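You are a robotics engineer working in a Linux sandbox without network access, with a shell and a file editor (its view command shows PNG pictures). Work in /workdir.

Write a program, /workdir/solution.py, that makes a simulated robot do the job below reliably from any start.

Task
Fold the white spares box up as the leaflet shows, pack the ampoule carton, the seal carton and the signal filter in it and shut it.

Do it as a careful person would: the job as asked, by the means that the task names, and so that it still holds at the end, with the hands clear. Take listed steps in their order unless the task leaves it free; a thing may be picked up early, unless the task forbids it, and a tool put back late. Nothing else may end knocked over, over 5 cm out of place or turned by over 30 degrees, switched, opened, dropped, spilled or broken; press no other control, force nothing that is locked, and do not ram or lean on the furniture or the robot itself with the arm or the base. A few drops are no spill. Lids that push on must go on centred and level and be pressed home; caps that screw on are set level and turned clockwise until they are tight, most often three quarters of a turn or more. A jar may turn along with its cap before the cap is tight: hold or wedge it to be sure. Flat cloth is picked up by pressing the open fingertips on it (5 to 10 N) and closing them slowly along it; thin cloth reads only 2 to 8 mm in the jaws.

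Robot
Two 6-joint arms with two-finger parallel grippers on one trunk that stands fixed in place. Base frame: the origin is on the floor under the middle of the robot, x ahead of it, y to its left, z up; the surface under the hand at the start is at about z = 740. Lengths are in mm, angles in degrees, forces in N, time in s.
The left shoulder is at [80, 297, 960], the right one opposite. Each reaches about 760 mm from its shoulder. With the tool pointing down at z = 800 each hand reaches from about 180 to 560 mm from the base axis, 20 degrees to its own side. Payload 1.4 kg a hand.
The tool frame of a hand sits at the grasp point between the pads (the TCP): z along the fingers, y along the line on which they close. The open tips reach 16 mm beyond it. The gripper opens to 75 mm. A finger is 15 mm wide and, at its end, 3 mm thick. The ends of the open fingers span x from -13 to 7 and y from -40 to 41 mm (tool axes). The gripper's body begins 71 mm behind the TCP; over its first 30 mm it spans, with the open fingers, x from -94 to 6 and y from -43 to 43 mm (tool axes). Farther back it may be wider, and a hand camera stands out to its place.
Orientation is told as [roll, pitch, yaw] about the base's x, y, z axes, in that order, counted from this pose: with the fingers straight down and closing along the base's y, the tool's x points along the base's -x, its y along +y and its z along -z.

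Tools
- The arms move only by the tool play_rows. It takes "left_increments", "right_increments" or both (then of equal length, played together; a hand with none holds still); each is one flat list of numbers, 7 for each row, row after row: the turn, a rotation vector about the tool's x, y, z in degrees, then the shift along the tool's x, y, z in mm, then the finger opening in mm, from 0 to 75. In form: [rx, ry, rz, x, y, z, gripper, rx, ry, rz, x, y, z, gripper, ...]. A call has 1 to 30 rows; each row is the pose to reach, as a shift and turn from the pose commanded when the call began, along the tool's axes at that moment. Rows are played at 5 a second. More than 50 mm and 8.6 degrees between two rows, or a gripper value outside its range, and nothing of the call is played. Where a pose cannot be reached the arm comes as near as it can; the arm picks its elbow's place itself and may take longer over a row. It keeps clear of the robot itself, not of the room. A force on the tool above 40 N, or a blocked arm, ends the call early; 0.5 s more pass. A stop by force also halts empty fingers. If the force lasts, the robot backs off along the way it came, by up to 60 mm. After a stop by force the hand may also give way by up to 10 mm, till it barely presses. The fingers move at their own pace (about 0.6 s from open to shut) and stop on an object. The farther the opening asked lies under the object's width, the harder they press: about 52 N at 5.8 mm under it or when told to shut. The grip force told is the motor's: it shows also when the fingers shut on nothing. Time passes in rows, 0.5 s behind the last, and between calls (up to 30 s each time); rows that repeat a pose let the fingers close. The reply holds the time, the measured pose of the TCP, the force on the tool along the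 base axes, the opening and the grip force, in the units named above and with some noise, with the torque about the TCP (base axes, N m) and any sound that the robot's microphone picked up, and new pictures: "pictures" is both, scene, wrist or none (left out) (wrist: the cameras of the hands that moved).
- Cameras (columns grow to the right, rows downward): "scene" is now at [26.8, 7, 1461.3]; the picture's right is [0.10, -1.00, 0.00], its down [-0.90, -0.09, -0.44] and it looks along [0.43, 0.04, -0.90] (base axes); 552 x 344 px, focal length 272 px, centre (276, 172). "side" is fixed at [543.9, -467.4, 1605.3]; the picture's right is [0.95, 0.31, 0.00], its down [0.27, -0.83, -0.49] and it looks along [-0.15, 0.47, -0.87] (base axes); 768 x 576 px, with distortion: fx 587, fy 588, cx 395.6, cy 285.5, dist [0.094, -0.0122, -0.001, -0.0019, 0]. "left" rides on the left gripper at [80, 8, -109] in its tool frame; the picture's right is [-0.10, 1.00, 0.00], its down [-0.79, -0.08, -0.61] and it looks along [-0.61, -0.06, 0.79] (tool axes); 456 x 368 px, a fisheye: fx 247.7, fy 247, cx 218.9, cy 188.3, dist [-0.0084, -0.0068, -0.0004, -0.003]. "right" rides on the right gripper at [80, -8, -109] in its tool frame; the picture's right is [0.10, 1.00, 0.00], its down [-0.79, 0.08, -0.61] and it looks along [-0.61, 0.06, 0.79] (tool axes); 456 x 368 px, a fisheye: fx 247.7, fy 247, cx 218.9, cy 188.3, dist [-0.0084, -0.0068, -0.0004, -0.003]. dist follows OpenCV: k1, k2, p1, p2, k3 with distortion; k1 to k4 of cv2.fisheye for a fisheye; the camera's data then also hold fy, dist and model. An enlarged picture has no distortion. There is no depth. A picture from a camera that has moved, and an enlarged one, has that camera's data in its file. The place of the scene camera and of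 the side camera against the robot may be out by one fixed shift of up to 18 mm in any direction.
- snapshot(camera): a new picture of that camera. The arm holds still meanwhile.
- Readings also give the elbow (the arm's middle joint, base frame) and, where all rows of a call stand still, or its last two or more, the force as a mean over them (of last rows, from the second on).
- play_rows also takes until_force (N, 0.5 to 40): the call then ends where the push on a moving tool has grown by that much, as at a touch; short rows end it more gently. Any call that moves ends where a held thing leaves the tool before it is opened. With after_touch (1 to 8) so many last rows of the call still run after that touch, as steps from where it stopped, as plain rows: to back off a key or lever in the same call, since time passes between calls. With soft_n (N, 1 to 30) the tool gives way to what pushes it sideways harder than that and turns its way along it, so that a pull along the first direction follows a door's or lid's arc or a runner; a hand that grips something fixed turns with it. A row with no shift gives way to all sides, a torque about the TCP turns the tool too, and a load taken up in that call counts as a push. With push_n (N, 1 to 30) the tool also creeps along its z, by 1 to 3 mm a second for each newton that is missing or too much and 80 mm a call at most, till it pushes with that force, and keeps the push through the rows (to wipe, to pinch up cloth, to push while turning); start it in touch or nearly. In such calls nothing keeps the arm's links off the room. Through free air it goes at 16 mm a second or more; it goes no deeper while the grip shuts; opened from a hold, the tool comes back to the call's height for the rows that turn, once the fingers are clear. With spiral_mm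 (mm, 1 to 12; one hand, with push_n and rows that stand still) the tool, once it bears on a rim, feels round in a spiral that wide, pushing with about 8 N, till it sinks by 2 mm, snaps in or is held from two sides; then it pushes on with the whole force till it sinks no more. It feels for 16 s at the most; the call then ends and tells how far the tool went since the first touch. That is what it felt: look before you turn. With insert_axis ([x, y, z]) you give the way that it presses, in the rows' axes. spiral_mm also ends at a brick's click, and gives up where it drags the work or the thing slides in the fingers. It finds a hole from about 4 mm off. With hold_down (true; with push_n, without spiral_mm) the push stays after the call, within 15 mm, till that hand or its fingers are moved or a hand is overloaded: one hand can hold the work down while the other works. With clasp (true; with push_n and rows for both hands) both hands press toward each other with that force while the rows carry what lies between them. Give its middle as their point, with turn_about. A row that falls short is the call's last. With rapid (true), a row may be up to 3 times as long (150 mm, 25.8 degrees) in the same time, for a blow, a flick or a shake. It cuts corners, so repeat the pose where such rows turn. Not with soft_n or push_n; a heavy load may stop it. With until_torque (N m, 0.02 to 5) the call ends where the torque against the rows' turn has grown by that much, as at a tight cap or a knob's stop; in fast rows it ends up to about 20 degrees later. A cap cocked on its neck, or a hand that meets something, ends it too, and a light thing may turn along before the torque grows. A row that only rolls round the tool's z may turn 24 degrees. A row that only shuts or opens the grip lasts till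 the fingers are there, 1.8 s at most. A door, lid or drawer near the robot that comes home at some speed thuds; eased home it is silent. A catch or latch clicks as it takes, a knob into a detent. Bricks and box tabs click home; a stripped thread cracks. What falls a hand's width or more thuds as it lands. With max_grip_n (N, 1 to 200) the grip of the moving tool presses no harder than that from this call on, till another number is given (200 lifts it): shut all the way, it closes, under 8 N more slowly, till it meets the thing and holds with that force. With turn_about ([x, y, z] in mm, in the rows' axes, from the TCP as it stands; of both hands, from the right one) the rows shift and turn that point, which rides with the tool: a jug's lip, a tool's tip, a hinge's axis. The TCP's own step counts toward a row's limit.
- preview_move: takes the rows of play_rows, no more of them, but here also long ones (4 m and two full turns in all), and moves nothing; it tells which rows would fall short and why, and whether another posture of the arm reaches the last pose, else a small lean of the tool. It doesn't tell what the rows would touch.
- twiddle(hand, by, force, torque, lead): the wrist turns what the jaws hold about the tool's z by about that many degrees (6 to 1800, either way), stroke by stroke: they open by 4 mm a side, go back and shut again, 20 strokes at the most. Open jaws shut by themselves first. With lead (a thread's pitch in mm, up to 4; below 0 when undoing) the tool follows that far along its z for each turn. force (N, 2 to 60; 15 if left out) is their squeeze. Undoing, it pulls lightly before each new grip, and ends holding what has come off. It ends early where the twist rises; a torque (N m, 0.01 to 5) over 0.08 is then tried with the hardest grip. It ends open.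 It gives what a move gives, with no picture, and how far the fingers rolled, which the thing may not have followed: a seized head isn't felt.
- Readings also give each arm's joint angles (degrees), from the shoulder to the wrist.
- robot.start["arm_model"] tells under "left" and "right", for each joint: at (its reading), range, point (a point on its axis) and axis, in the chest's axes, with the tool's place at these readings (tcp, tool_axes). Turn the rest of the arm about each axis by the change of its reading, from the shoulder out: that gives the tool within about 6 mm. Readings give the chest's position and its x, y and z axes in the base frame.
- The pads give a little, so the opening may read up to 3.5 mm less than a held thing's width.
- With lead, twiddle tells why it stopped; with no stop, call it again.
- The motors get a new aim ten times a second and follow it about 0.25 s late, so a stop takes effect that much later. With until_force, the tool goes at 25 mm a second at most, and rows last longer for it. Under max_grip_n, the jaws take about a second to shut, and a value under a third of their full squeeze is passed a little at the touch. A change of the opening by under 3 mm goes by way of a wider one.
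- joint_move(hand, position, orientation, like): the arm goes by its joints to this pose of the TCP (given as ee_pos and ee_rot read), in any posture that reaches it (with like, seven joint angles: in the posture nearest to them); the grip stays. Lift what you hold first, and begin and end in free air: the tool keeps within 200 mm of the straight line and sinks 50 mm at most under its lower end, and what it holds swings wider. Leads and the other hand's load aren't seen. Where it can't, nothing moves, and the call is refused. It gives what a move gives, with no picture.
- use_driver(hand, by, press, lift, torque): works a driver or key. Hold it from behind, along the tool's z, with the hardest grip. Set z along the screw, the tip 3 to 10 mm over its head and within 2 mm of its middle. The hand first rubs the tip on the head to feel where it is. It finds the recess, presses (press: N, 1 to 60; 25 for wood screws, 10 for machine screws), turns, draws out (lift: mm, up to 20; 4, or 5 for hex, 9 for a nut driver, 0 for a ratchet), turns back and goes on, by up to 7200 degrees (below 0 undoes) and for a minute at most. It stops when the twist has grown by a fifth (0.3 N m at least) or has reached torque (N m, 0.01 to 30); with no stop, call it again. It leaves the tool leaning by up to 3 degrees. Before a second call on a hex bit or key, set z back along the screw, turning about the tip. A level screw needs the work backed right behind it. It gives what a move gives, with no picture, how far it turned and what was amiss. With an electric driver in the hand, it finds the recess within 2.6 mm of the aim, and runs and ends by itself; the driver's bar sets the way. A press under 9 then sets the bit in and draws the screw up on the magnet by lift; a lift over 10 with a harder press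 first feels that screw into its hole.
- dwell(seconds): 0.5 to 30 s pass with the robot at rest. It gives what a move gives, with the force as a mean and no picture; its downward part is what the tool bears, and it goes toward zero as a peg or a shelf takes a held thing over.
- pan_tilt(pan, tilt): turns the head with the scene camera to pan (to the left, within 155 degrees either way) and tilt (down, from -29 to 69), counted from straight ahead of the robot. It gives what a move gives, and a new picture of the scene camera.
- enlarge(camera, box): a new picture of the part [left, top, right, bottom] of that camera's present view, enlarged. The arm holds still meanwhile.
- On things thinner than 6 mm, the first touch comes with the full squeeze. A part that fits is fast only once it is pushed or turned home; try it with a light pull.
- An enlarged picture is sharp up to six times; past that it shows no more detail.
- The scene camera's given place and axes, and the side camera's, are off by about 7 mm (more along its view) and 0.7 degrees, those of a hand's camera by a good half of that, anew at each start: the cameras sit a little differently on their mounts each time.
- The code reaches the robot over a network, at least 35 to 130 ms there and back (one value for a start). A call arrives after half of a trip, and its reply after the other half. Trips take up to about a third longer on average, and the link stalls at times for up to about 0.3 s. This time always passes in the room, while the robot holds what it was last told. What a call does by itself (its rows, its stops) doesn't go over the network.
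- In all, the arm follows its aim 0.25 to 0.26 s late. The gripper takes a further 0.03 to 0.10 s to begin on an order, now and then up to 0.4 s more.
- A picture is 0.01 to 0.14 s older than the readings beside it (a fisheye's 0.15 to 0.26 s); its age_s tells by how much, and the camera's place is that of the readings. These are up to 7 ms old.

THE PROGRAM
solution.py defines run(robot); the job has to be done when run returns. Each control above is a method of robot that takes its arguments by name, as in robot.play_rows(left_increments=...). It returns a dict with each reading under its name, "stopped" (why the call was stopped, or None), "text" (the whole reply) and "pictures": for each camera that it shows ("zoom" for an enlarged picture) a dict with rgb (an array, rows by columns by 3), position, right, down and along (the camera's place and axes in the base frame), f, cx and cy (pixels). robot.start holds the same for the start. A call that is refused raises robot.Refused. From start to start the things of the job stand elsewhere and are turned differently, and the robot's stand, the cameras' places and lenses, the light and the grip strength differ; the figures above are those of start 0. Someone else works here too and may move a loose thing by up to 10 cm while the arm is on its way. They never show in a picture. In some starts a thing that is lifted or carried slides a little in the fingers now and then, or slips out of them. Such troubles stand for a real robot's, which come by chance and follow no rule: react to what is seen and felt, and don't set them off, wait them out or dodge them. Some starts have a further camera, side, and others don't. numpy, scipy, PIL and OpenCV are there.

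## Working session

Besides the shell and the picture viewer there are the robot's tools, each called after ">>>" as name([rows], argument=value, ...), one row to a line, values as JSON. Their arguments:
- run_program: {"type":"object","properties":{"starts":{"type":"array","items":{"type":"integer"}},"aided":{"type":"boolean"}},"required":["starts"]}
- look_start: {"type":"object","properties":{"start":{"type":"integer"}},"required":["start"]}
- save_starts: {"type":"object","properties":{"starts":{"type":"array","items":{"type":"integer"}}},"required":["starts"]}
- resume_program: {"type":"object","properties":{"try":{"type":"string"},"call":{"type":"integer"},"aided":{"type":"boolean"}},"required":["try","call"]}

Start 0 reads:
clock: 0.0
left_ee_pos: [363.5, 245.6, 952.1]
left_ee_rot: [0.3, -0.2, 0.1]
left_contact_force: [0.0, -0.6, 0.0]
left_ft_torque: [0.01, 0.0, 0.02]
left_finger_gap: 74.9
left_grasp_force: 0.1
left_joint angles: [9.1, 17.5, 0.0, 90.6, 71.7, 90.4, 9.2]
left_elbow: [155.9, 283.0, 1212.6]
right_ee_pos: [320.6, -98.7, 952.6]
right_ee_rot: [1.0, -0.7, 0.0]
right_contact_force: [-0.9, -0.2, -0.7]
right_ft_torque: [0.0, -0.01, 0.03]
right_finger_gap: 75.1
right_grasp_force: 0.1
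right_joint angles: [33.2, 19.6, 0.0, 87.6, 71.7, 89.6, 33.2]
right_elbow: [151.9, -240.5, 1208.0]
chest position: [0.0, 0.0, 959.9]
chest axes: [[1.0, 0.0, 0.0], [0.0, 1.0, 0.0], [0.0, 0.0, 1.0]]
head pan, tilt: [5.5, 64.2]
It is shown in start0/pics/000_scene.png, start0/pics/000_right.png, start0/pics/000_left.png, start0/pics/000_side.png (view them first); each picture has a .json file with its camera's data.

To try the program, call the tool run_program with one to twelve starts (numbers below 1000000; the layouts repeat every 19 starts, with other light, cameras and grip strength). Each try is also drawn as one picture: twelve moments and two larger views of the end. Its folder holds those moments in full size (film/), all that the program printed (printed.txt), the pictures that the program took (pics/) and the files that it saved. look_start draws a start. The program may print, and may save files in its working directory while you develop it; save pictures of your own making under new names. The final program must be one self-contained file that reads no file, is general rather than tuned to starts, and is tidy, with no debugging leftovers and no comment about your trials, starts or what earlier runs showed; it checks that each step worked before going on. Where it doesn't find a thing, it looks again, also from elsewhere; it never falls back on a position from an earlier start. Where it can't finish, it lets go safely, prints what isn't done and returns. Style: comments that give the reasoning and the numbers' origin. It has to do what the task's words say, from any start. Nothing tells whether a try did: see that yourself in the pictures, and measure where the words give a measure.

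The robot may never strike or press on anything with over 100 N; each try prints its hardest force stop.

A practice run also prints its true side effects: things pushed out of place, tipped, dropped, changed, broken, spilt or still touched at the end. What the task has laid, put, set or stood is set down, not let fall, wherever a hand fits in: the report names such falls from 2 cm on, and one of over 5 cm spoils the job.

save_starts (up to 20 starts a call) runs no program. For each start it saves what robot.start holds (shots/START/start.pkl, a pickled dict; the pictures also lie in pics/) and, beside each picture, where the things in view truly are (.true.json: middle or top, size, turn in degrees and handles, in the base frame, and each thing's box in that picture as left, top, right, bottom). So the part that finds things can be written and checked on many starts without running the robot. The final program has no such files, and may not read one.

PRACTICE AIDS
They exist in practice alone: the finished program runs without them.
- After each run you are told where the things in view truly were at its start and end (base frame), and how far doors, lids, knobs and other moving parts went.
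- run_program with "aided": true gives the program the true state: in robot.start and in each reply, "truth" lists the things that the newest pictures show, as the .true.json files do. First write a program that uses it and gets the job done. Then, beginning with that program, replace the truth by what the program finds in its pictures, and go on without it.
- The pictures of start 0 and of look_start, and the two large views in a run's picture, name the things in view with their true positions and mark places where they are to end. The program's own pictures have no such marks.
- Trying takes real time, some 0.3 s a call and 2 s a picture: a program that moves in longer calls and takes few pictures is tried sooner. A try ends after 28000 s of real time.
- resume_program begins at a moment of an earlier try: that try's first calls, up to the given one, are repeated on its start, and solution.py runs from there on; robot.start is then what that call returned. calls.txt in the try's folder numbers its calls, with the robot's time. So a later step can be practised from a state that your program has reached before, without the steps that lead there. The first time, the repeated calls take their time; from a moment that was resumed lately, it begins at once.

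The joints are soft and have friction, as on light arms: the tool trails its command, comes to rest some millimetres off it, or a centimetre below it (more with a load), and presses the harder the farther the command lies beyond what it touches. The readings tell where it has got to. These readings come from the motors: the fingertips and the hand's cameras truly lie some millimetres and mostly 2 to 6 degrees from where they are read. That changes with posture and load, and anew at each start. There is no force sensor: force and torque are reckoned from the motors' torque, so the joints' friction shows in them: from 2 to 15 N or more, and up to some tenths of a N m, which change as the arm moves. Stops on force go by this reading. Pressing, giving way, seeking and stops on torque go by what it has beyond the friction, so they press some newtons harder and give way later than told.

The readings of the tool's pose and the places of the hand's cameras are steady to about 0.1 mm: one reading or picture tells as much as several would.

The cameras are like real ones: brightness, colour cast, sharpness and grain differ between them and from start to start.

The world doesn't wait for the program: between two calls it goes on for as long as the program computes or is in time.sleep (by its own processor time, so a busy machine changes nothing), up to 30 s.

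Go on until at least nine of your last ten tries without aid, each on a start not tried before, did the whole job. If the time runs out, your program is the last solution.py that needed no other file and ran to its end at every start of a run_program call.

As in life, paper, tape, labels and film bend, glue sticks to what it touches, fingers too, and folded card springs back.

```bash
cd /workdir; ls -laR . | head -50; cat start0/pics/*.json; nproc; free -g; python3 -c "import cv2, scipy, numpy; print(cv2.__version__, scipy.__version__, numpy.__version__)"
```

```text
.:
total 16
drwxr-xr-x  4 agent agent 4096 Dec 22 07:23 .
drwxr-xr-x 22 root  root  4096 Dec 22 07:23 ..
drwxr-xr-x  2 agent agent 4096 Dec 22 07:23 pics
drwxr-xr-x  3 agent agent 4096 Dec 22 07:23 start0

./pics:
total 8
drwxr-xr-x 2 agent agent 4096 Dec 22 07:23 .
drwxr-xr-x 4 agent agent 4096 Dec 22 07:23 ..

./start0:
total 12
drwxr-xr-x 3 agent agent 4096 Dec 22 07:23 .
drwxr-xr-x 4 agent agent 4096 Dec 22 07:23 ..
drwxr-xr-x 2 agent agent 4096 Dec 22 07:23 pics

./start0/pics:
total 1260
drwxr-xr-x 2 agent agent   4096 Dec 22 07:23 .
drwxr-xr-x 3 agent agent   4096 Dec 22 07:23 ..
-rw-r--r-- 1 agent agent    275 Jan  1  1970 000_left.json
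-rw-r--r-- 1 agent agent 222966 Jan  1  1970 000_left.png
-rw-r--r-- 1 agent agent    273 Jan  1  1970 000_right.json
-rw-r--r-- 1 agent agent 226623 Jan  1  1970 000_right.png
-rw-r--r-- 1 agent agent    193 Jan  1  1970 000_scene.json
-rw-r--r-- 1 agent agent 265662 Jan  1  1970 000_scene.png
-rw-r--r-- 1 agent agent    271 Jan  1  1970 000_side.json
-rw-r--r-- 1 agent agent 541887 Jan  1  1970 000_side.png
{"position": [283.0, 252.9, 1060.9], "right": [0.0953, 0.9954, 0.0076], "down": [0.7849, -0.0798, 0.6145], "along": [0.6122, -0.0526, -0.7889], "f": 247.7, "cx": 218.9, "cy": 188.3, "fy": 247.0, "dist": [-0.0084, -0.0068, -0.0004, -0.003], "model": "fisheye", "age_s": 0.221}{"position": [239.1, -108.7, 1060.9], "right": [-0.0985, 0.995, 0.0175], "down": [0.7792, 0.0661, 0.6233], "along": [0.619, 0.0751, -0.7818], "f": 247.7, "cx": 218.9, "cy": 188.3, "fy": 247.0, "dist": [-0.0084, -0.0068, -0.0004, -0.003], "model": "fisheye", "age_s": 0.226}{"position": [26.8, 7.0, 1461.3], "right": [0.0951, -0.9955, 0.0], "down": [-0.8963, -0.0856, -0.4352], "along": [0.4332, 0.0414, -0.9003], "f": 271.8, "cx": 276.0, "cy": 172.0, "age_s": 0.089}{"position": [543.9, -467.4, 1605.3], "right": [0.9515, 0.3077, 0.0], "down": [0.268, -0.8289, -0.491], "along": [-0.151, 0.4672, -0.8712], "f": 587.0, "cx": 395.6, "cy": 285.5, "fy": 588.0, "dist": [0.094, -0.0122, -0.001, -0.0019, 0], "model": "radial", "age_s": 0.077}2
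               total        used        free      shared  buff/cache   available
Mem:               3           0           3           0           0           3
Swap:              0           0           0
4.12.0 1.16.1 2.3.5
```

View /workdir/start0/pics/000_scene.png

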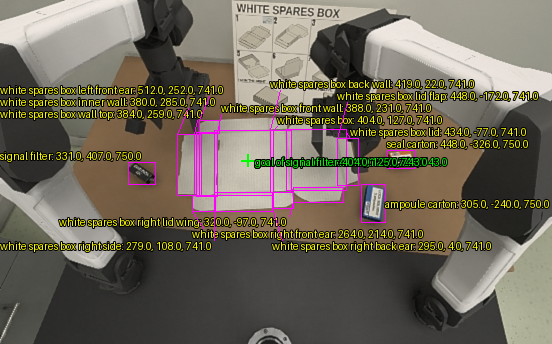

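View /workdir/start0/pics/000_side.png

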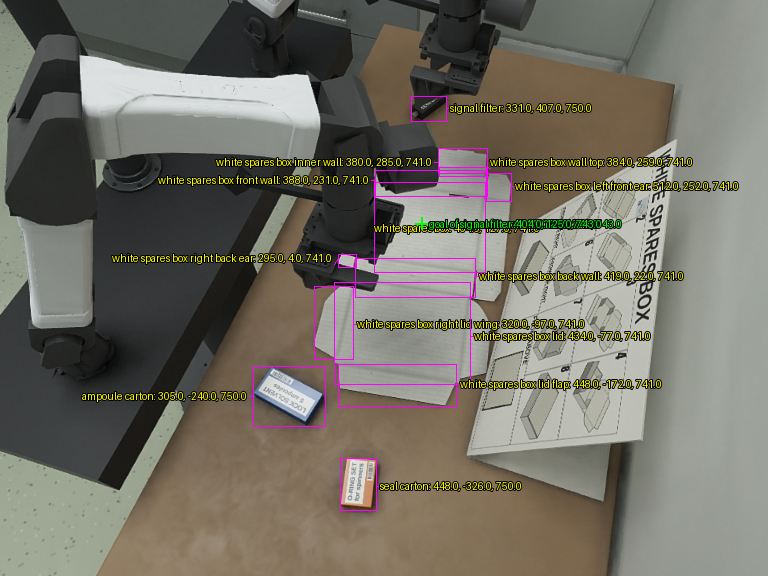

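View /workdir/start0/pics/000_left.png

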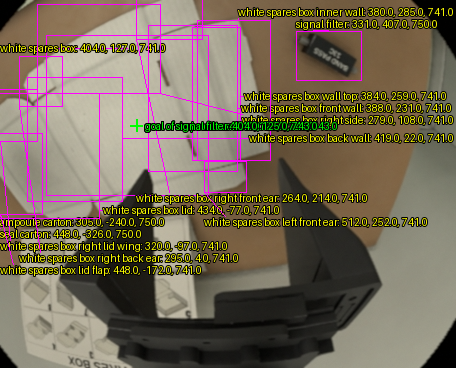

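View /workdir/start0/pics/000_right.png

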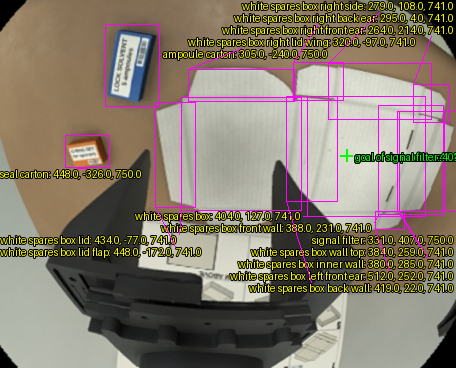

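>>> save_starts(starts=[0,1,2,3,4,5,6,7,8,9,10,11,12,13,14,15,16,17,18])

```text
shots/0: start.pkl, pics/000_scene.true.json, pics/000_right.true.json, pics/000_left.true.json, pics/000_side.true.json
shots/1: start.pkl, pics/000_scene.true.json, pics/000_right.true.json, pics/000_left.true.json, pics/000_side.true.json
shots/2: start.pkl, pics/000_scene.true.json, pics/000_right.true.json, pics/000_left.true.json, pics/000_side.true.json
shots/3: start.pkl, pics/000_scene.true.json, pics/000_right.true.json, pics/000_left.true.json, pics/000_side.true.json
shots/4: start.pkl, pics/000_scene.true.json, pics/000_right.true.json, pics/000_left.true.json, pics/000_side.true.json
shots/5: start.pkl, pics/000_scene.true.json, pics/000_right.true.json, pics/000_left.true.json, pics/000_side.true.json
shots/6: start.pkl, pics/000_scene.true.json, pics/000_right.true.json, pics/000_left.true.json, pics/000_side.true.json
shots/7: start.pkl, pics/000_scene.true.json, pics/000_right.true.json, pics/000_left.true.json, pics/000_side.true.json
shots/8: start.pkl, pics/000_scene.true.json, pics/000_right.true.json, pics/000_left.true.json, pics/000_side.true.json
shots/9: start.pkl, pics/000_scene.true.json, pics/000_right.true.json, pics/000_left.true.json, pics/000_side.true.json
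shots/10: start.pkl, pics/000_scene.true.json, pics/000_right.true.json, pics/000_left.true.json, pics/000_side.true.json
shots/11: start.pkl, pics/000_scene.true.json, pics/000_right.true.json, pics/000_left.true.json, pics/000_side.true.json
shots/12: start.pkl, pics/000_scene.true.json, pics/000_right.true.json, pics/000_left.true.json, pics/000_side.true.json
shots/13: start.pkl, pics/000_scene.true.json, pics/000_right.true.json, pics/000_left.true.json, pics/000_side.true.json
shots/14: start.pkl, pics/000_scene.true.json, pics/000_right.true.json, pics/000_left.true.json, pics/000_side.true.json
shots/15: start.pkl, pics/000_scene.true.json, pics/000_right.true.json, pics/000_left.true.json, pics/000_side.true.json
shots/16: start.pkl, pics/000_scene.true.json, pics/000_right.true.json, pics/000_left.true.json, pics/000_side.true.json
shots/17: start.pkl, pics/000_scene.true.json, pics/000_right.true.json, pics/000_left.true.json, pics/000_side.true.json
shots/18: start.pkl, pics/000_scene.true.json, pics/000_right.true.json, pics/000_left.true.json, pics/000_side.true.json
```

```bash
cd /workdir; cat > solution.py <<'EOF'
import numpy as np
def run(robot):
    print(robot.start.keys())
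    print(robot.start['text'])
    print(robot.start['arm_model'])
    r = robot.pan_tilt(pan=0, tilt=45)
    print(r['text'])
    r = robot.enlarge(camera='side', box=[450,120,700,500])
    r = robot.pan_tilt(pan=5.5, tilt=64)
    r = robot.enlarge(camera='scene', box=[225,0,380,115])
    r = robot.enlarge(camera='scene', box=[160,80,380,230])
    print(r.keys())
    print({k:(v if k!='rgb' else v.shape) for k,v in r['pictures']['zoom'].items()})
EOF
```

```text
(no output)
```

>>> run_program(starts=[0], aided=true)

```text
start 0: the program ran to its end; ended at 3 s after 5 calls; force stops 0; side effects: none; picture: runs/002_start0/film.png
truly, at the start (base frame, mm): white spares box middle [404.0, 127.0, 741.0], turned -171.0 degrees; ampoule carton middle [305.0, -240.0, 750.0], turned 169.0 degrees; white spares box inside top [404.0, 125.0, 743.0], turned -171.0 degrees; seal carton middle [448.0, -326.0, 750.0], turned 103.0 degrees; signal filter middle [331.0, 407.0, 750.0], turned -118.0 degrees; white spares box right lid wing middle [320.0, -97.0, 741.0], turned to 0.0 degrees (shut 90.0, open 0.0); white spares box wall top middle [384.0, 259.0, 741.0], turned to -0.0 degrees (shut 90.0, open 0.0); white spares box front wall middle [388.0, 231.0, 741.0], turned to -0.0 degrees (shut 90.0, open 0.0); white spares box inner wall middle [380.0, 285.0, 741.0], turned to 0.0 degrees (shut 90.0, open 0.0); white spares box right front ear middle [264.0, 214.0, 741.0], turned to -0.0 degrees (shut 90.0, open 0.0); white spares box lid middle [434.0, -77.0, 741.0], turned to 0.0 degrees (shut 90.0, open 0.0); white spares box right back ear middle [295.0, 4.0, 741.0], turned to 0.0 degrees (shut 90.0, open 0.0); white spares box lid flap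 middle [448.0, -172.0, 741.0], turned to 0.0 degrees (shut 90.0, open 0.0); white spares box left front ear middle [512.0, 252.0, 741.0], turned to -0.0 degrees (shut 90.0, open 0.0); white spares box back wall middle [419.0, 22.0, 741.0], turned to -0.0 degrees (shut 90.0, open 0.0); white spares box right side middle [279.0, 108.0, 741.0], turned to 0.0 degrees (shut 90.0, open 0.0)
truly, at the end (base frame, mm): white spares box middle [404.0, 127.0, 741.0], turned -171.0 degrees; ampoule carton middle [305.0, -240.0, 750.0], turned 169.0 degrees; white spares box inside top [404.0, 125.0, 743.0], turned -171.0 degrees; seal carton middle [448.0, -326.0, 750.0], turned 103.0 degrees; signal filter middle [331.0, 407.0, 750.0], turned -118.0 degrees; white spares box right lid wing middle [320.0, -97.0, 741.0], turned to 0.0 degrees (shut 90.0, open 0.0); white spares box wall top middle [384.0, 259.0, 741.0], turned to -0.0 degrees (shut 90.0, open 0.0); white spares box front wall middle [388.0, 231.0, 741.0], turned to -0.0 degrees (shut 90.0, open 0.0); white spares box inner wall middle [380.0, 285.0, 741.0], turned to 0.0 degrees (shut 90.0, open 0.0); white spares box right front ear middle [264.0, 214.0, 741.0], turned to -0.0 degrees (shut 90.0, open 0.0); white spares box lid middle [434.0, -77.0, 741.0], turned to 0.0 degrees (shut 90.0, open 0.0); white spares box right back ear middle [295.0, 4.0, 741.0], turned to 0.0 degrees (shut 90.0, open 0.0); white spares box lid flap middle [448.0, -172.0, 741.0], turned to 0.0 degrees (shut 90.0, open 0.0); white spares box left front ear middle [512.0, 252.0, 741.0], turned to -0.0 degrees (shut 90.0, open 0.0); white spares box back wall middle [419.0, 22.0, 741.0], turned to -0.0 degrees (shut 90.0, open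 0.0); white spares box right side middle [279.0, 108.0, 741.0], turned to 0.0 degrees (shut 90.0, open 0.0)
truly, parts that move: white spares box right lid wing turns from 90 (shut) to 0 (open) degrees: 0 at the start, 0 to 0 on the way, 0 at the end; white spares box wall top turns from 90 (shut) to 0 (open) degrees: -0 at the start, -0 to -0 on the way, -0 at the end; white spares box front wall turns from 90 (shut) to 0 (open) degrees: -0 at the start, -0 to -0 on the way, -0 at the end; white spares box inner wall turns from 90 (shut) to 0 (open) degrees: 0 at the start, 0 to 0 on the way, 0 at the end; white spares box right front ear turns from 90 (shut) to 0 (open) degrees: -0 at the start, -0 to -0 on the way, -0 at the end; white spares box lid turns from 90 (shut) to 0 (open) degrees: 0 at the start, 0 to 0 on the way, 0 at the end; white spares box right back ear turns from 90 (shut) to 0 (open) degrees: 0 at the start, 0 to 0 on the way, 0 at the end; white spares box lid flap turns from 90 (shut) to 0 (open) degrees: 0 at the start, 0 to 0 on the way, 0 at the end
, 0.0, 1.0]]
head pan, tilt: [5.5, 64.2]
{'left': {'at': [9.08, 17.52, 0.0, 90.63, 71.69, 90.36, 9.18], 'range': [[-148.0, 173.0], [-88.0, 118.0], [0.0, 0.0], [2.0, 175.0], [-88.0, 88.0], [2.0, 178.0], [-118.0, 118.0]], 'point': [[60.0, 300.0, -40.9], [79.7, 296.8, 0.0], [79.7, 296.8, 0.0], [158.2, 284.3, 251.7], [406.6, 244.6, 232.4], [445.8, 238.3, 158.5], [406.9, 244.8, 123.1]], 'axis': [[0.0, 0.0, -1.0], [0.1578, 0.9875, 0.0], [0.0, 0.0, 0.0], [0.1578, 0.9875, 0.0], [0.1578, 0.9875, 0.0], [0.9875, -0.1578, 0.0027], [-0.0037, -0.0058, 1.0]], 'slides': [False, False, False, False, False, False, False], 'tcp': [363.4, 245.5, -8.0], 'tool_axes': [[-1.0, -0.0018, -0.0037], [-0.0018, 1.0, 0.0058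], [0.0037, 0.0058, -1.0]]}, 'right': {'at': [33.24, 19.6, 0.0, 87.57, 71.67, 89.57, 33.2], 'range': [[-148.0, 173.0], [-88.0, 118.0], [0.0, 0.0], [2.0, 175.0], [-88.0, 88.0], [2.0, 178.0], [-118.0, 118.0]], 'point': [[60.0, -300.0, -40.9], [76.7, -289.0, 0.0], [76.7, -289.0, 0.0], [150.8, -240.5, 248.7], [361.4, -102.4, 233.7], [395.7, -80.0, 160.5], [363.1, -101.0, 124.4]], 'axis': [[0.0, 0.0, 1.0], [-0.5482, 0.8364, 0.0], [0.0, 0.0, 0.0], [-0.5482, 0.8364, 0.0], [-0.5482, 0.8364, 0.0], [-0.8362, -0.5481, -0.0201], [0.0127, 0.0173, -0.9998]], 'slides': [False, False, False, False, False, False, False], 'tcp': [320.8, -98.8, -7.1], 'tool_axes': [[-0.9999, -0.0006, -0.0127], [-0.0008, 0.9999, 0.0172], [0.0127, 0.0173, -0.9998]]}}
clock: 1.3
left_ee_pos: [363.6, 245.8, 952.1]
left_ee_rot: [0.3, -0.2, 0.1]
left_contact_force: [-0.7, 0.9, 0.4]
left_ft_torque: [-0.01, -0.04, 0.02]
left_finger_gap: 74.9
left_grasp_force: 0.1
left_joint angles: [9.0, 17.5, 0.0, 90.6, 71.7, 90.4, 9.2]
left_elbow: [155.9, 283.0, 1212.6]
right_ee_pos: [320.6, -98.6, 952.6]
right_ee_rot: [1.0, -0.7, 0.0]
right_contact_force: [1.0, 0.5, 0.0]
right_ft_torque: [0.01, 0.02, -0.02]
right_finger_gap: 75.1
right_grasp_force: 0.0
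right_joint angles: [33.2, 19.6, 0.0, 87.6, 71.6, 89.6, 33.2]
right_elbow: [151.9, -240.5, 1208.0]
chest position: [0.0, 0.0, 959.9]
chest axes: [[1.0, 0.0, 0.0], [0.0, 1.0, 0.0], [0.0, 0.0, 1.0]]
head pan, tilt: [-0.1, 45.0]
dict_keys(['stopped', 'text', '2.29 times; it has an f, cx and cy of its own', 'truth', 'pictures'])
{'position': array([  27.2,    7. , 1461.6]), 'right': array([ 0.0948, -0.9955,  0.    ]), 'down': array([-0.8944, -0.0852, -0.4391]), 'along': array([ 0.4371,  0.0416, -0.8984]), 'f': 623.3, 'cx': 289.8, 'cy': 211.0, 'age_s': 0.085, 'rgb': (344, 552, 3)}
```

```bash
cd /workdir; ls -R runs/002_start0 | head -60; head -c 1500 runs/002_start0/printed.txt; cat runs/002_start0/calls.txt; cat shots/0/pics/000_scene.true.json | head -c 5000
```

```text
runs/002_start0:
calls.txt
film
film.png
pics
printed.txt
solution.py

runs/002_start0/film:
00_0s.png
01_0s.png
02_1s.png
03_1s.png
04_1s.png
05_1s.png
06_3s.png
07_3s.png
08_3s.png
09_3s.png
10_3s.png
11_3s.png

runs/002_start0/pics:
000_left.json
000_left.png
000_right.json
000_right.png
000_scene.json
000_scene.png
000_side.json
000_side.png
001_scene.json
001_scene.png
002_zoom.json
002_zoom.png
003_scene.json
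003_scene.png
004_zoom.json
004_zoom.png
005_zoom.json
005_zoom.png
dict_keys(['stopped', 'text', 'clock', 'left_ee_pos', 'left_ee_rot', 'left_contact_force', 'left_ft_torque', 'left_finger_gap', 'left_grasp_force', 'left_joint angles', 'left_elbow', 'right_ee_pos', 'right_ee_rot', 'right_contact_force', 'right_ft_torque', 'right_finger_gap', 'right_grasp_force', 'right_joint angles', 'right_elbow', 'chest position', 'chest axes', 'head pan, tilt', 'truth', 'pictures', 'arm_model'])
clock: 0.0
left_ee_pos: [363.5, 245.6, 952.1]
left_ee_rot: [0.3, -0.2, 0.1]
left_contact_force: [0.0, -0.6, 0.0]
left_ft_torque: [0.01, 0.0, 0.02]
left_finger_gap: 74.9
left_grasp_force: 0.1
left_joint angles: [9.1, 17.5, 0.0, 90.6, 71.7, 90.4, 9.2]
left_elbow: [155.9, 283.0, 1212.6]
right_ee_pos: [320.6, -98.7, 952.6]
right_ee_rot: [1.0, -0.7, 0.0]
right_contact_force: [-0.9, -0.2, -0.7]
right_ft_torque: [0.0, -0.01, 0.03]
right_finger_gap: 75.1
right_grasp_force: 0.1
right_joint angles: [33.2, 19.6, 0.0, 87.6, 71.7, 89.6, 33.2]
right_elbow: [151.9, -240.5, 1208.0]
chest position: [0.0, 0.0, 959.9]
chest axes: [[1.0, 0.0, 0.0], [0.0, 1.0, 0.0], [0.0, 0.0, 1.0]]
head pan, tilt: [5.5, 64.2]
{'left': {'at': [9.08, 17.52, 0.0, 90.63, 71.69, 90.36, 9.18], 'range': [[-148.0, 173.0], [-88.0, 118.0], [0.0, 0.0], [2.0, 175.0], [-88.0, 88.0], [2.0, 178.0], [-118.0, 118.0]], 'point': [[60.0, 300.0, -40.9], [79.7, 296.8, 0.0], [79.7, 296.8, 0.0], [158.2, 284.3, 251.7], [406.6, 244.6, 232.4], [445.8, 238.3, 158.5], [406.9, 244.8, 123.1]], 'axis': [[0.0, 0.0, -1.0], [0.1578, 01 1.3 s pan_tilt
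2 1.3 s enlarge
3 2.6 s pan_tilt
4 2.6 s enlarge
5 2.7 s enlarge
{"time_s": 0.0, "things": [{"name": "white spares box", "centre": [404.0, 127.0, 741.0], "size": [203.0, 163.0, 3.0], "yaw": -171.0, "tilt": 0, "foot_top_z": [740.0, 743.0], "box": [214, 130, 273, 195]}, {"name": "ampoule carton", "centre": [305.0, -240.0, 750.0], "size": [92.0, 48.0, 20.0], "yaw": 169.0, "tilt": 0, "foot_top_z": [740.0, 760.0], "box": [361, 184, 385, 222]}, {"name": "white spares box inside", "top": [404.0, 125.0, 743.0], "size": [176.0, 126.0], "yaw": -171.0}, {"name": "seal carton", "centre": [448.0, -326.0, 750.0], "size": [62.0, 42.0, 20.0], "yaw": 103.0, "tilt": 0, "foot_top_z": [740.0, 760.0], "box": [387, 150, 414, 168]}, {"name": "signal filter", "centre": [331.0, 407.0, 750.0], "size": [94.0, 30.0, 20.0], "yaw": -118.0, "tilt": 0, "foot_top_z": [740.0, 760.0], "box": [128, 162, 155, 184]}, {"name": "white spares box right lid wing", "centre": [320.0, -97.0, 741.0], "handles": [[309.0, -110.0, 741.0]], "moves": "turns", "axis": [-0.15, 0.99, 0.0], "pivot": [338.0, -92.0, 741.0], "now": 0.0, "shut_open": [90.0, 0.0], "box": [293, 187, 343, 202]}, {"name": "white spares box wall top", "centre": [384.0, 259.0, 741.0], "moves": "turns", "axis": [0.99, 0.15, 0.0], "pivot": [384.0, 255.0, 741.0], "now": -0.0, "shut_open": [90.0, 0.0], "box": [194, 134, 201, 195]}, {"name": "white spares box front wall", "centre": [388.0, 231.0, 741.0], "moves": "turns", "axis": [0.99, 0.15, 0.0], "pivot": [392.0, 208.0, 741.0], "now": -0.0, "shut_open": [90.0, 0.0], "box": [196, 132, 217, 196]}, {"name": "white spares box inner wall", "centre": [380.0, 285.0, 741.0], "handles": [[378.0, 301.0, 741.0]], "moves": "turns", "axis": [0.99, 0.15, 0.0], "pivot": [383.0, 262.0, 741.0], "now": 0.0, "shut_open": [90.0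, 0.0], "box": [177, 134, 199, 195]}, {"name": "white spares box right front ear", "centre": [264.0, 214.0, 741.0], "handles": [[264.0, 238.0, 741.0]], "moves": "turns", "axis": [0.99, 0.15, 0.0], "pivot": [267.0, 185.0, 741.0], "now": -0.0, "shut_open": [90.0, 0.0], "box": [192, 195, 215, 211]}, {"name": "white spares box lid", "centre": [434.0, -77.0, 741.0], "moves": "turns", "axis": [-0.99, -0.15, 0.0], "pivot": [423.0, -1.0, 741.0], "now": 0.0, "shut_open": [90.0, 0.0], "box": [286, 129, 346, 190]}, {"name": "white spares box right back ear", "centre": [295.0, 4.0, 741.0], "handles": [[302.0, -15.0, 741.0]], "moves": "turns", "axis": [-0.99, -0.15, 0.0], "pivot": [290.0, 31.0, 741.0], "now": 0.0, "shut_open": [90.0, 0.0], "box": [272, 192, 293, 208]}, {"name": "white spares box lid flap", "centre": [448.0, -172.0, 741.0], "handles": [[450.0, -184.0, 741.0]], "moves": "turns", "axis": [-0.99, -0.15, 0.0], "pivot": [445.0, -153.0, 741.0], "now": 0.0, "shut_open": [90.0, 0.0], "box": [337, 138, 358, 185]}, {"name": "white spares box left front ear", "centre": [512.0, 252.0, 741.0], "handles": [[499.0, 273.0, 741.0]], "moves": "turns", "axis": [0.99, 0.15, 0.0], "pivot": [517.0, 223.0, 741.0], "now": -0.0, "shut_open": [90.0, 0.0], "box": [199, 120, 219, 133]}, {"name": "white spares box back wall", "centre": [419.0, 22.0, 741.0], "moves": "turns", "axis": [-0.99, -0.15, 0.0], "pivot": [416.0, 46.0, 741.0], "now": -0.0, "shut_open": [90.0, 0.0], "box": [270, 130, 291, 192]}, {"name": "white spares box right side", "centre": [279.0, 108.0, 741.0], "moves": "turns", "axis": [-0.15, 0.99, 0.0], "pivot": [303.0, 112.0, 741.0], "now": 0.0, "shut_open": [90.0, 0.0], "box": [214, 192, 273, 211]}]}
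```

View /workdir/runs/002_start0/pics/002_zoom.png

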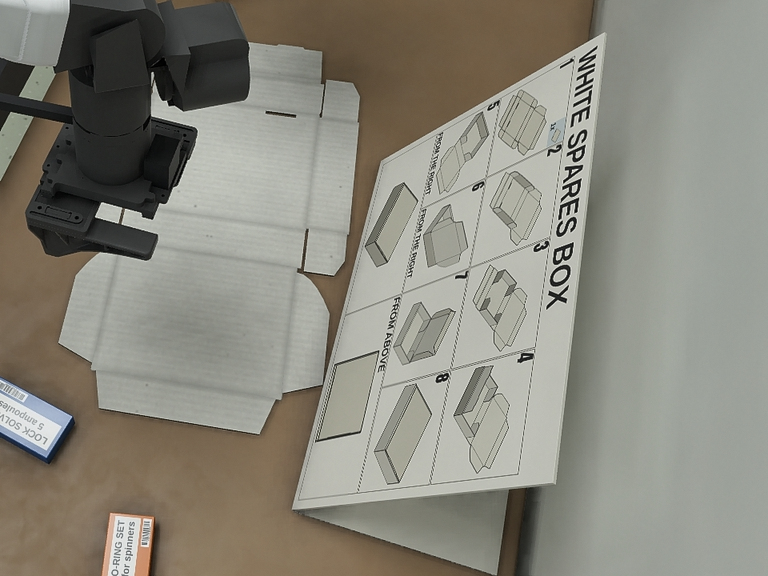

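View /workdir/runs/002_start0/pics/004_zoom.png

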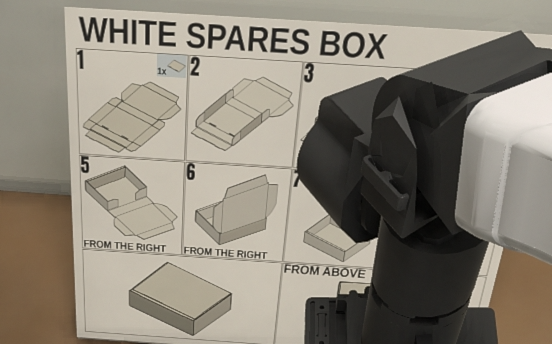

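View /workdir/runs/002_start0/pics/005_zoom.png

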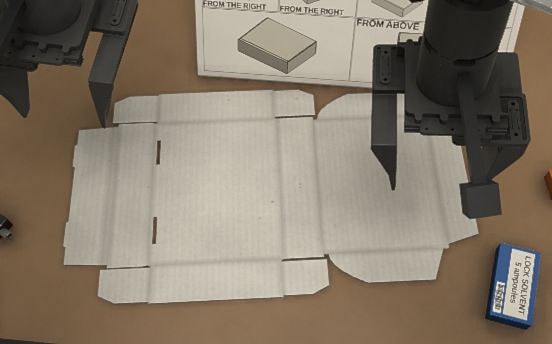

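```bash
cd /workdir; cat > summ.py <<'EOF'
import json,glob,pickle
import numpy as np
for s in range(19):
    T={}
    for f in glob.glob(f'shots/{s}/pics/*.true.json'):
        for t in json.load(open(f))['things']:
            T[t['name']]=t
    st=pickle.load(open(f'shots/{s}/start.pkl','rb'))
    print(s, list(st['pictures'].keys()), st['chest position'], st['head pan, tilt'])
    for n in T:
        if 'size' in T[n] and 'inside' not in n:
            t=T[n]; print('    ',n,t.get('centre'),t['size'],t['yaw'])
EOF
python3 summ.py
```

```text
0 ['scene', 'right', 'left', 'side'] [0.0, 0.0, 959.9] [5.5, 64.2]
     white spares box [404.0, 127.0, 741.0] [203.0, 163.0, 3.0] -171.0
     ampoule carton [305.0, -240.0, 750.0] [92.0, 48.0, 20.0] 169.0
     seal carton [448.0, -326.0, 750.0] [62.0, 42.0, 20.0] 103.0
     signal filter [331.0, 407.0, 750.0] [94.0, 30.0, 20.0] -118.0
1 ['scene', 'right', 'left', 'side'] [0.1, 0.1, 959.9] [9.6, 64.4]
     white spares box [321.0, 76.0, 741.0] [203.0, 163.0, 3.0] -28.0
     ampoule carton [341.0, -279.0, 750.0] [92.0, 48.0, 20.0] 35.0
     seal carton [494.0, -210.0, 750.0] [62.0, 42.0, 20.0] 174.0
     signal filter [476.0, 439.0, 750.0] [94.0, 30.0, 20.0] -31.0
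2 ['scene', 'right', 'left', 'side'] [0.1, -0.1, 959.9] [11.0, 60.5]
     white spares box [283.0, 9.0, 741.0] [203.0, 163.0, 3.0] -16.0
     ampoule carton [266.0, -285.0, 750.0] [92.0, 48.0, 20.0] -22.0
     seal carton [488.0, -267.0, 750.0] [62.0, 42.0, 20.0] 60.0
     signal filter [237.0, 529.0, 750.0] [94.0, 30.0, 20.0] -36.0
3 ['scene', 'right', 'left', 'side'] [0.1, 0.1, 960.0] [18.2, 67.9]
     white spares box [276.0, 56.0, 741.0] [203.0, 163.0, 3.0] 0.0
     ampoule carton [282.0, -290.0, 750.0] [92.0, 48.0, 20.0] 163.0
     seal carton [265.0, -193.0, 750.0] [62.0, 42.0, 20.0] -138.0
     signal filter [325.0, 508.0, 750.0] [94.0, 30.0, 20.0] 18.0
4 ['scene', 'right', 'left', 'side'] [0.2, 0.1, 960.1] [-4.4, 56.4]
     white spares box [382.0, -148.0, 741.0] [203.0, 163.0, 3.0] -15.0
     ampoule carton [566.0, -363.0, 750.0] [92.0, 48.0, 20.0] 128.0
     seal carton [407.0, -439.0, 750.0] [62.0, 42.0, 20.0] 127.0
     signal filter [346.0, 401.0, 750.0] [94.0, 30.0, 20.0] -88.0
5 ['scene', 'right', 'left', 'side'] [-0.0, -0.1, 959.9] [1.2, 63.6]
     white spares box [307.0, -70.0, 741.0] [203.0, 163.0, 3.0] -6.0
     ampoule carton [509.0, -298.0, 750.0] [92.0, 48.0, 20.0] -23.0
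     seal carton [403.0, -406.0, 750.0] [62.0, 42.0, 20.0] 47.0
     signal filter [267.0, 415.0, 750.0] [94.0, 30.0, 20.0] -114.0
6 ['scene', 'right', 'left', 'side'] [-0.1, -0.1, 960.0] [8.6, 58.5]
     white spares box [373.0, -38.0, 741.0] [203.0, 163.0, 3.0] -3.0
     ampoule carton [610.0, -187.0, 750.0] [92.0, 48.0, 20.0] -157.0
     seal carton [504.0, -355.0, 750.0] [62.0, 42.0, 20.0] 163.0
     signal filter [425.0, 374.0, 750.0] [94.0, 30.0, 20.0] 31.0
7 ['scene', 'right', 'left', 'side'] [-0.0, -0.1, 960.0] [21.4, 68.8]
     white spares box [303.0, 63.0, 741.0] [203.0, 163.0, 3.0] 8.0
     ampoule carton [378.0, -218.0, 750.0] [92.0, 48.0, 20.0] -76.0
     seal carton [467.0, -191.0, 750.0] [62.0, 42.0, 20.0] -87.0
     signal filter [418.0, 437.0, 750.0] [94.0, 30.0, 20.0] 7.0
     leaflet [636.0, 127.0, 873.0] [420.0, 193.0, 265.0] -91.0
8 ['scene', 'right', 'left', 'side'] [0.1, 0.0, 960.0] [-4.5, 64.1]
     white spares box [378.0, -17.0, 741.0] [203.0, 163.0, 3.0] 5.0
     ampoule carton [439.0, -276.0, 750.0] [92.0, 48.0, 20.0] -4.0
     seal carton [300.0, -391.0, 750.0] [62.0, 42.0, 20.0] 84.0
     signal filter [335.0, 390.0, 750.0] [94.0, 30.0, 20.0] 109.0
9 ['scene', 'right', 'left', 'side'] [0.0, 0.1, 960.0] [-2.8, 61.6]
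     white spares box [421.0, -63.0, 741.0] [203.0, 163.0, 3.0] -18.0
     ampoule carton [474.0, -328.0, 750.0] [92.0, 48.0, 20.0] -164.0
     seal carton [460.0, -421.0, 750.0] [62.0, 42.0, 20.0] 178.0
     signal filter [467.0, 362.0, 750.0] [94.0, 30.0, 20.0] 145.0
10 ['scene', 'right', 'left', 'side'] [0.1, -0.0, 959.9] [-3.5, 60.5]
     white spares box [428.0, -128.0, 741.0] [203.0, 163.0, 3.0] -12.0
     ampoule carton [343.0, -416.0, 750.0] [92.0, 48.0, 20.0] -41.0
     seal carton [646.0, -366.0, 750.0] [62.0, 42.0, 20.0] -137.0
     signal filter [450.0, 271.0, 750.0] [94.0, 30.0, 20.0] -106.0
11 ['scene', 'right', 'left', 'side'] [-0.1, 0.0, 960.2] [-12.1, 62.2]
     white spares box [419.0, -66.0, 741.0] [203.0, 163.0, 3.0] 4.0
     ampoule carton [333.0, -492.0, 750.0] [92.0, 48.0, 20.0] -94.0
     seal carton [483.0, -355.0, 750.0] [62.0, 42.0, 20.0] 173.0
     signal filter [631.0, 226.0, 750.0] [94.0, 30.0, 20.0] -100.0
12 ['scene', 'right', 'left', 'side'] [0.0, -0.3, 959.9] [5.7, 68.8]
     white spares box [413.0, 0.0, 741.0] [203.0, 163.0, 3.0] 9.0
     ampoule carton [452.0, -441.0, 750.0] [92.0, 48.0, 20.0] -61.0
     seal carton [614.0, -204.0, 750.0] [62.0, 42.0, 20.0] -159.0
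     signal filter [301.0, 429.0, 750.0] [94.0, 30.0, 20.0] -58.0
13 ['scene', 'right', 'left', 'side'] [-0.1, -0.1, 959.8] [6.9, 61.6]
     white spares box [441.0, 20.0, 741.0] [203.0, 163.0, 3.0] 15.0
     ampoule carton [335.0, -294.0, 750.0] [92.0, 48.0, 20.0] -99.0
     seal carton [606.0, -199.0, 750.0] [62.0, 42.0, 20.0] -99.0
     signal filter [473.0, 407.0, 750.0] [94.0, 30.0, 20.0] 112.0
14 ['scene', 'right', 'left', 'side'] [-0.1, 0.0, 959.9] [-2.3, 63.2]
     white spares box [310.0, -78.0, 741.0] [203.0, 163.0, 3.0] -12.0
     ampoule carton [328.0, -365.0, 750.0] [92.0, 48.0, 20.0] -149.0
     seal carton [600.0, -236.0, 750.0] [62.0, 42.0, 20.0] 61.0
     signal filter [390.0, 363.0, 750.0] [94.0, 30.0, 20.0] -77.0
15 ['scene', 'right', 'left', 'side'] [-0.0, -0.1, 960.0] [-1.1, 61.0]
     white spares box [334.0, -111.0, 741.0] [203.0, 163.0, 3.0] 21.0
     ampoule carton [431.0, -394.0, 750.0] [92.0, 48.0, 20.0] 133.0
     seal carton [548.0, -324.0, 750.0] [62.0, 42.0, 20.0] -176.0
     signal filter [471.0, 377.0, 750.0] [94.0, 30.0, 20.0] 148.0
16 ['scene', 'right', 'left', 'side'] [-0.0, 0.1, 960.1] [-4.3, 58.8]
     white spares box [379.0, -60.0, 741.0] [203.0, 163.0, 3.0] -2.0
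     ampoule carton [331.0, -437.0, 750.0] [92.0, 48.0, 20.0] -107.0
     seal carton [614.0, -366.0, 750.0] [62.0, 42.0, 20.0] -179.0
     signal filter [469.0, 313.0, 750.0] [94.0, 30.0, 20.0] 12.0
17 ['scene', 'right', 'left', 'side'] [-0.2, -0.0, 960.1] [-7.6, 64.7]
     white spares box [435.0, 1.0, 741.0] [203.0, 163.0, 3.0] 29.0
     ampoule carton [316.0, -247.0, 750.0] [92.0, 48.0, 20.0] 4.0
     seal carton [496.0, -255.0, 750.0] [62.0, 42.0, 20.0] 134.0
     signal filter [554.0, 396.0, 750.0] [94.0, 30.0, 20.0] -78.0
18 ['scene', 'right', 'left', 'side'] [-0.1, -0.2, 960.0] [-10.3, 59.4]
     white spares box [370.0, -124.0, 741.0] [203.0, 163.0, 3.0] 26.0
     ampoule carton [248.0, -383.0, 750.0] [92.0, 48.0, 20.0] -81.0
     seal carton [488.0, -501.0, 750.0] [62.0, 42.0, 20.0] 48.0
     signal filter [365.0, 234.0, 750.0] [94.0, 30.0, 20.0] 18.0
```

```bash
cd /workdir; cat > sheet.py <<'EOF'
import pickle, cv2, numpy as np
ims=[]
for s in range(19):
    st=pickle.load(open(f'shots/{s}/start.pkl','rb'))
    im=st['pictures']['scene']['rgb'][:, :, ::-1].copy()
    im=im[20:270,76:476].copy()
    cv2.putText(im,str(s),(5,20),0,0.7,(0,0,255),2)
    ims.append(im)
ims.append(ims[0]*0)
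rows=[np.hstack(ims[i*4:i*4+4]) for i in range(5)]
cv2.imwrite('pics/sheet.png',np.vstack(rows))
EOF
python3 sheet.py
cat > solution.py <<'EOF'
import numpy as np
def run(robot):
    for n in range(1):
        rows=[]
        for i in range(1,7):
            rows+= [0,0,0, 10*i, -40*i, 0, 75]
        rl=[]
        for i in range(1,7):
            rl+= [0,0,0, 10*i, 30*i, 0, 75]
        r=robot.play_rows(right_increments=rows,left_increments=rl)
    r = robot.pan_tilt(pan=5.5, tilt=50)
    p=r['pictures']['scene']
    for box in ([215,30,395,185],[230,60,310,110],[300,60,380,110],[230,95,310,145],[300,95,380,145]):
        r = robot.enlarge(camera='scene', box=box)
    r = robot.enlarge(camera='side', box=[470,140,690,300])
    r = robot.enlarge(camera='side', box=[470,290,690,450])
    r = robot.enlarge(camera='side', box=[290,130,540,420])
EOF
```

```text
(no output)
```

>>> run_program(starts=[0])

```text
start 0: the program ran to its end; ended at 3 s after 10 calls; force stops 0; side effects: none; picture: runs/003_start0/film.png
truly, at the start (base frame, mm): white spares box middle [404.0, 127.0, 741.0], turned -171.0 degrees; ampoule carton middle [305.0, -240.0, 750.0], turned 169.0 degrees; white spares box inside top [404.0, 125.0, 743.0], turned -171.0 degrees; seal carton middle [448.0, -326.0, 750.0], turned 103.0 degrees; signal filter middle [331.0, 407.0, 750.0], turned -118.0 degrees; white spares box right lid wing middle [320.0, -97.0, 741.0], turned to 0.0 degrees (shut 90.0, open 0.0); white spares box wall top middle [384.0, 259.0, 741.0], turned to -0.0 degrees (shut 90.0, open 0.0); white spares box front wall middle [388.0, 231.0, 741.0], turned to -0.0 degrees (shut 90.0, open 0.0); white spares box inner wall middle [380.0, 285.0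, 741.0], turned to 0.0 degrees (shut 90.0, open 0.0); white spares box right front ear middle [264.0, 214.0, 741.0], turned to -0.0 degrees (shut 90.0, open 0.0); white spares box lid middle [434.0, -77.0, 741.0], turned to 0.0 degrees (shut 90.0, open 0.0); white spares box right back ear middle [295.0, 4.0, 741.0], turned to 0.0 degrees (shut 90.0, open 0.0); white spares box lid flap middle [448.0, -172.0, 741.0], turned to 0.0 degrees (shut 90.0, open 0.0); white spares box left front ear middle [512.0, 252.0, 741.0], turned to -0.0 degrees (shut 90.0, open 0.0); white spares box back wall middle [419.0, 22.0, 741.0], turned to -0.0 degrees (shut 90.0, open 0.0); white spares box right side middle [279.0, 108.0, 741.0], turned to 0.0 degrees (shut 90.0, open 0.0)
truly, at the end (base frame, mm): white spares box middle [404.0, 127.0, 741.0], turned -171.0 degrees; ampoule carton middle [305.0, -240.0, 750.0], turned 169.0 degrees; white spares box inside top [404.0, 125.0, 743.0], turned -171.0 degrees; seal carton middle [448.0, -326.0, 750.0], turned 103.0 degrees; signal filter middle [331.0, 407.0, 750.0], turned -118.0 degrees; white spares box inner wall middle [380.0, 285.0, 741.0], turned to 0.0 degrees (shut 90.0, open 0.0); white spares box wall top middle [384.0, 259.0, 741.0], turned to -0.0 degrees (shut 90.0, open 0.0); white spares box front wall middle [388.0, 231.0, 741.0], turned to -0.0 degrees (shut 90.0, open 0.0); white spares box right front ear middle [264.0, 214.0, 741.0], turned to -0.0 degrees (shut 90.0, open 0.0); white spares box right lid wing middle [320.0, -97.0, 741.0], turned to 0.0 degrees (shut 90.0, open 0.0); white spares box lid flap middle [448.0, -172.0, 741.0], turned to 0.0 degrees (shut 90.0, open 0.0); white spares box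 left front ear middle [512.0, 252.0, 741.0], turned to -0.0 degrees (shut 90.0, open 0.0); white spares box lid middle [434.0, -77.0, 741.0], turned to 0.0 degrees (shut 90.0, open 0.0); white spares box right side middle [279.0, 108.0, 741.0], turned to 0.0 degrees (shut 90.0, open 0.0); white spares box right back ear middle [295.0, 4.0, 741.0], turned to 0.0 degrees (shut 90.0, open 0.0); white spares box left side middle [528.0, 145.0, 741.0], turned to 0.0 degrees (shut 90.0, open 0.0)
truly, parts that move: white spares box right lid wing turns from 90 (shut) to 0 (open) degrees: 0 at the start, 0 to 0 on the way, 0 at the end; white spares box wall top turns from 90 (shut) to 0 (open) degrees: -0 at the start, -0 to -0 on the way, -0 at the end; white spares box front wall turns from 90 (shut) to 0 (open) degrees: -0 at the start, -0 to -0 on the way, -0 at the end; white spares box inner wall turns from 90 (shut) to 0 (open) degrees: 0 at the start, 0 to 0 on the way, 0 at the end; white spares box right front ear turns from 90 (shut) to 0 (open) degrees: -0 at the start, -0 to -0 on the way, -0 at the end; white spares box lid turns from 90 (shut) to 0 (open) degrees: 0 at the start, 0 to 0 on the way, 0 at the end; white spares box right back ear turns from 90 (shut) to 0 (open) degrees: 0 at the start, 0 to 0 on the way, 0 at the end; white spares box lid flap turns from 90 (shut) to 0 (open) degrees: 0 at the start, 0 to 0 on the way, 0 at the end
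```

View /workdir/pics/sheet.png

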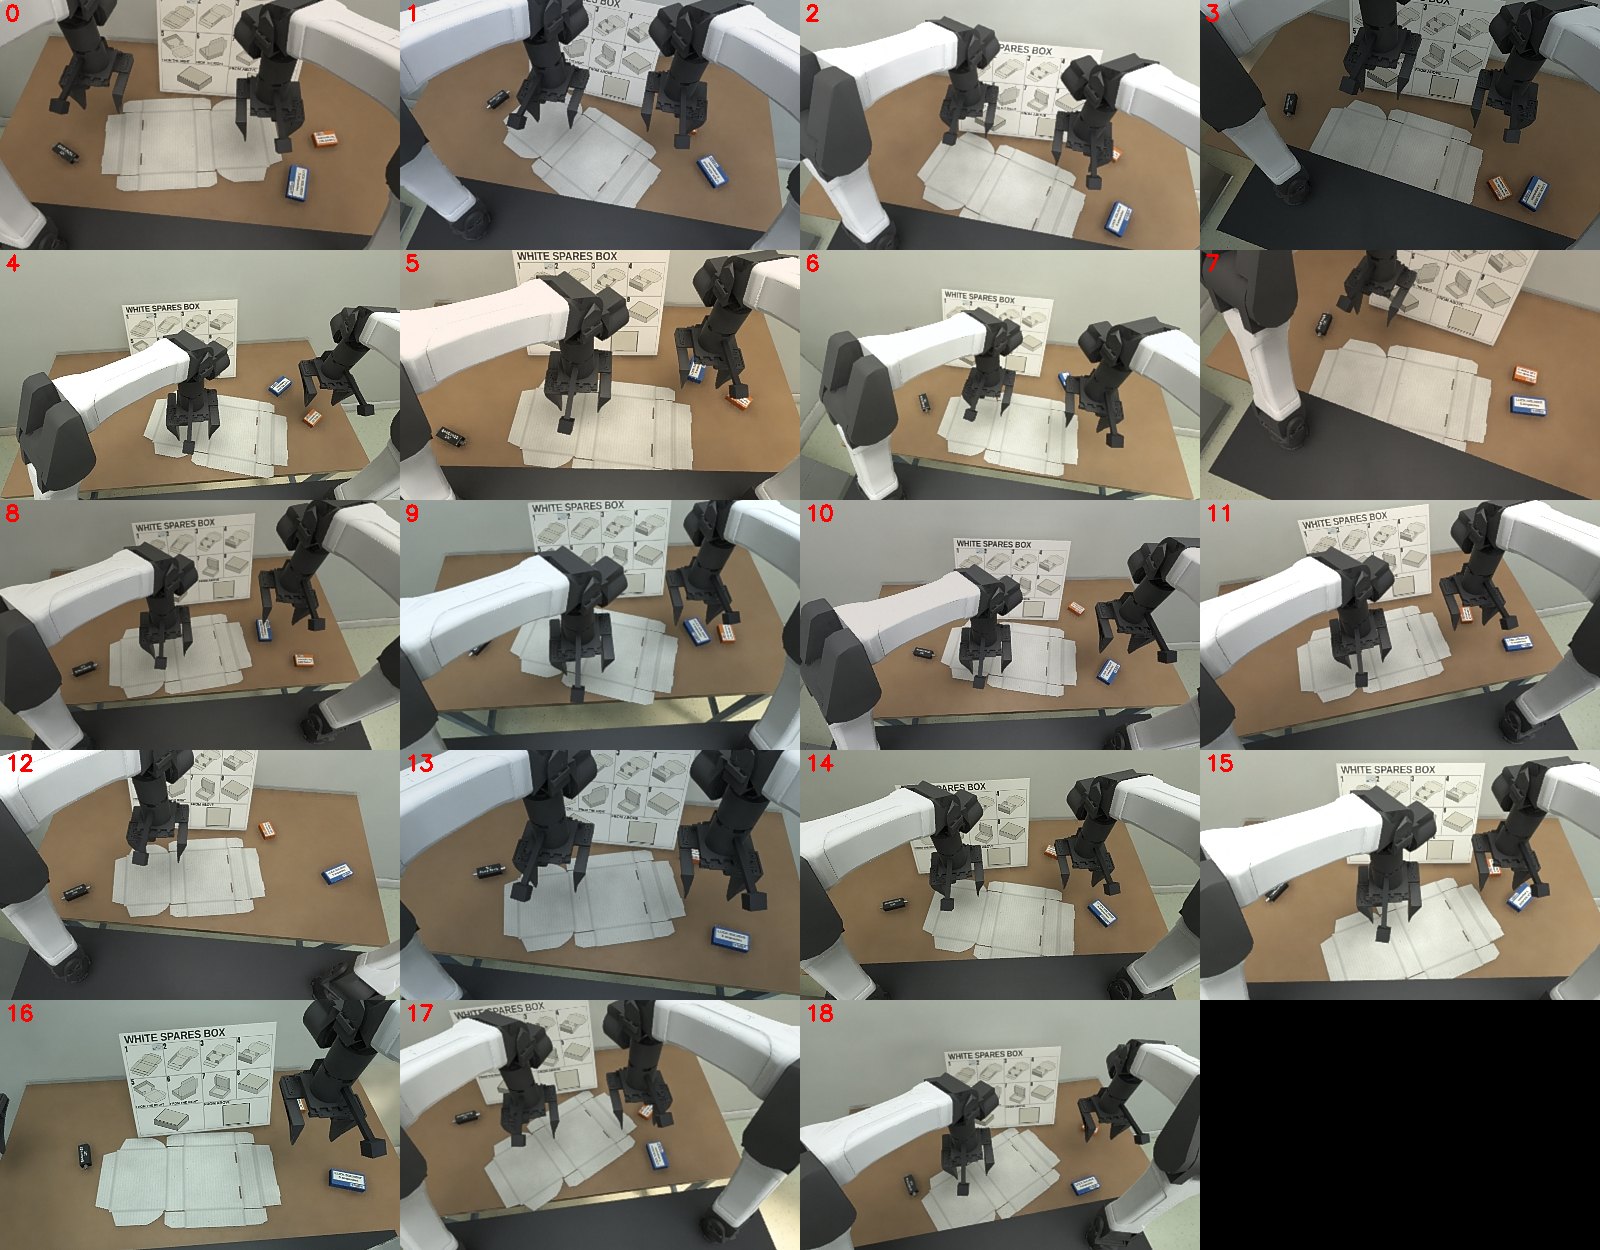

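```bash
cd /workdir; ls runs/003_start0/pics; python3 -c "
import cv2,numpy as np
d='runs/003_start0/pics/'
ims=[cv2.imread(d+'%03d_zoom.png'%i) for i in (3,4,5,6)]
print([i.shape for i in ims])
cv2.imwrite('pics/a.png',np.vstack([np.hstack(ims[:2]),np.hstack(ims[2:])]))
"
```

```text
000_left.json
000_left.png
000_right.json
000_right.png
000_scene.json
000_scene.png
000_side.json
000_side.png
002_scene.json
002_scene.png
003_zoom.json
003_zoom.png
004_zoom.json
004_zoom.png
005_zoom.json
005_zoom.png
006_zoom.json
006_zoom.png
007_zoom.json
007_zoom.png
008_zoom.json
008_zoom.png
009_zoom.json
009_zoom.png
010_zoom.json
010_zoom.png
[(344, 552, 3), (344, 552, 3), (344, 552, 3), (344, 552, 3)]
```

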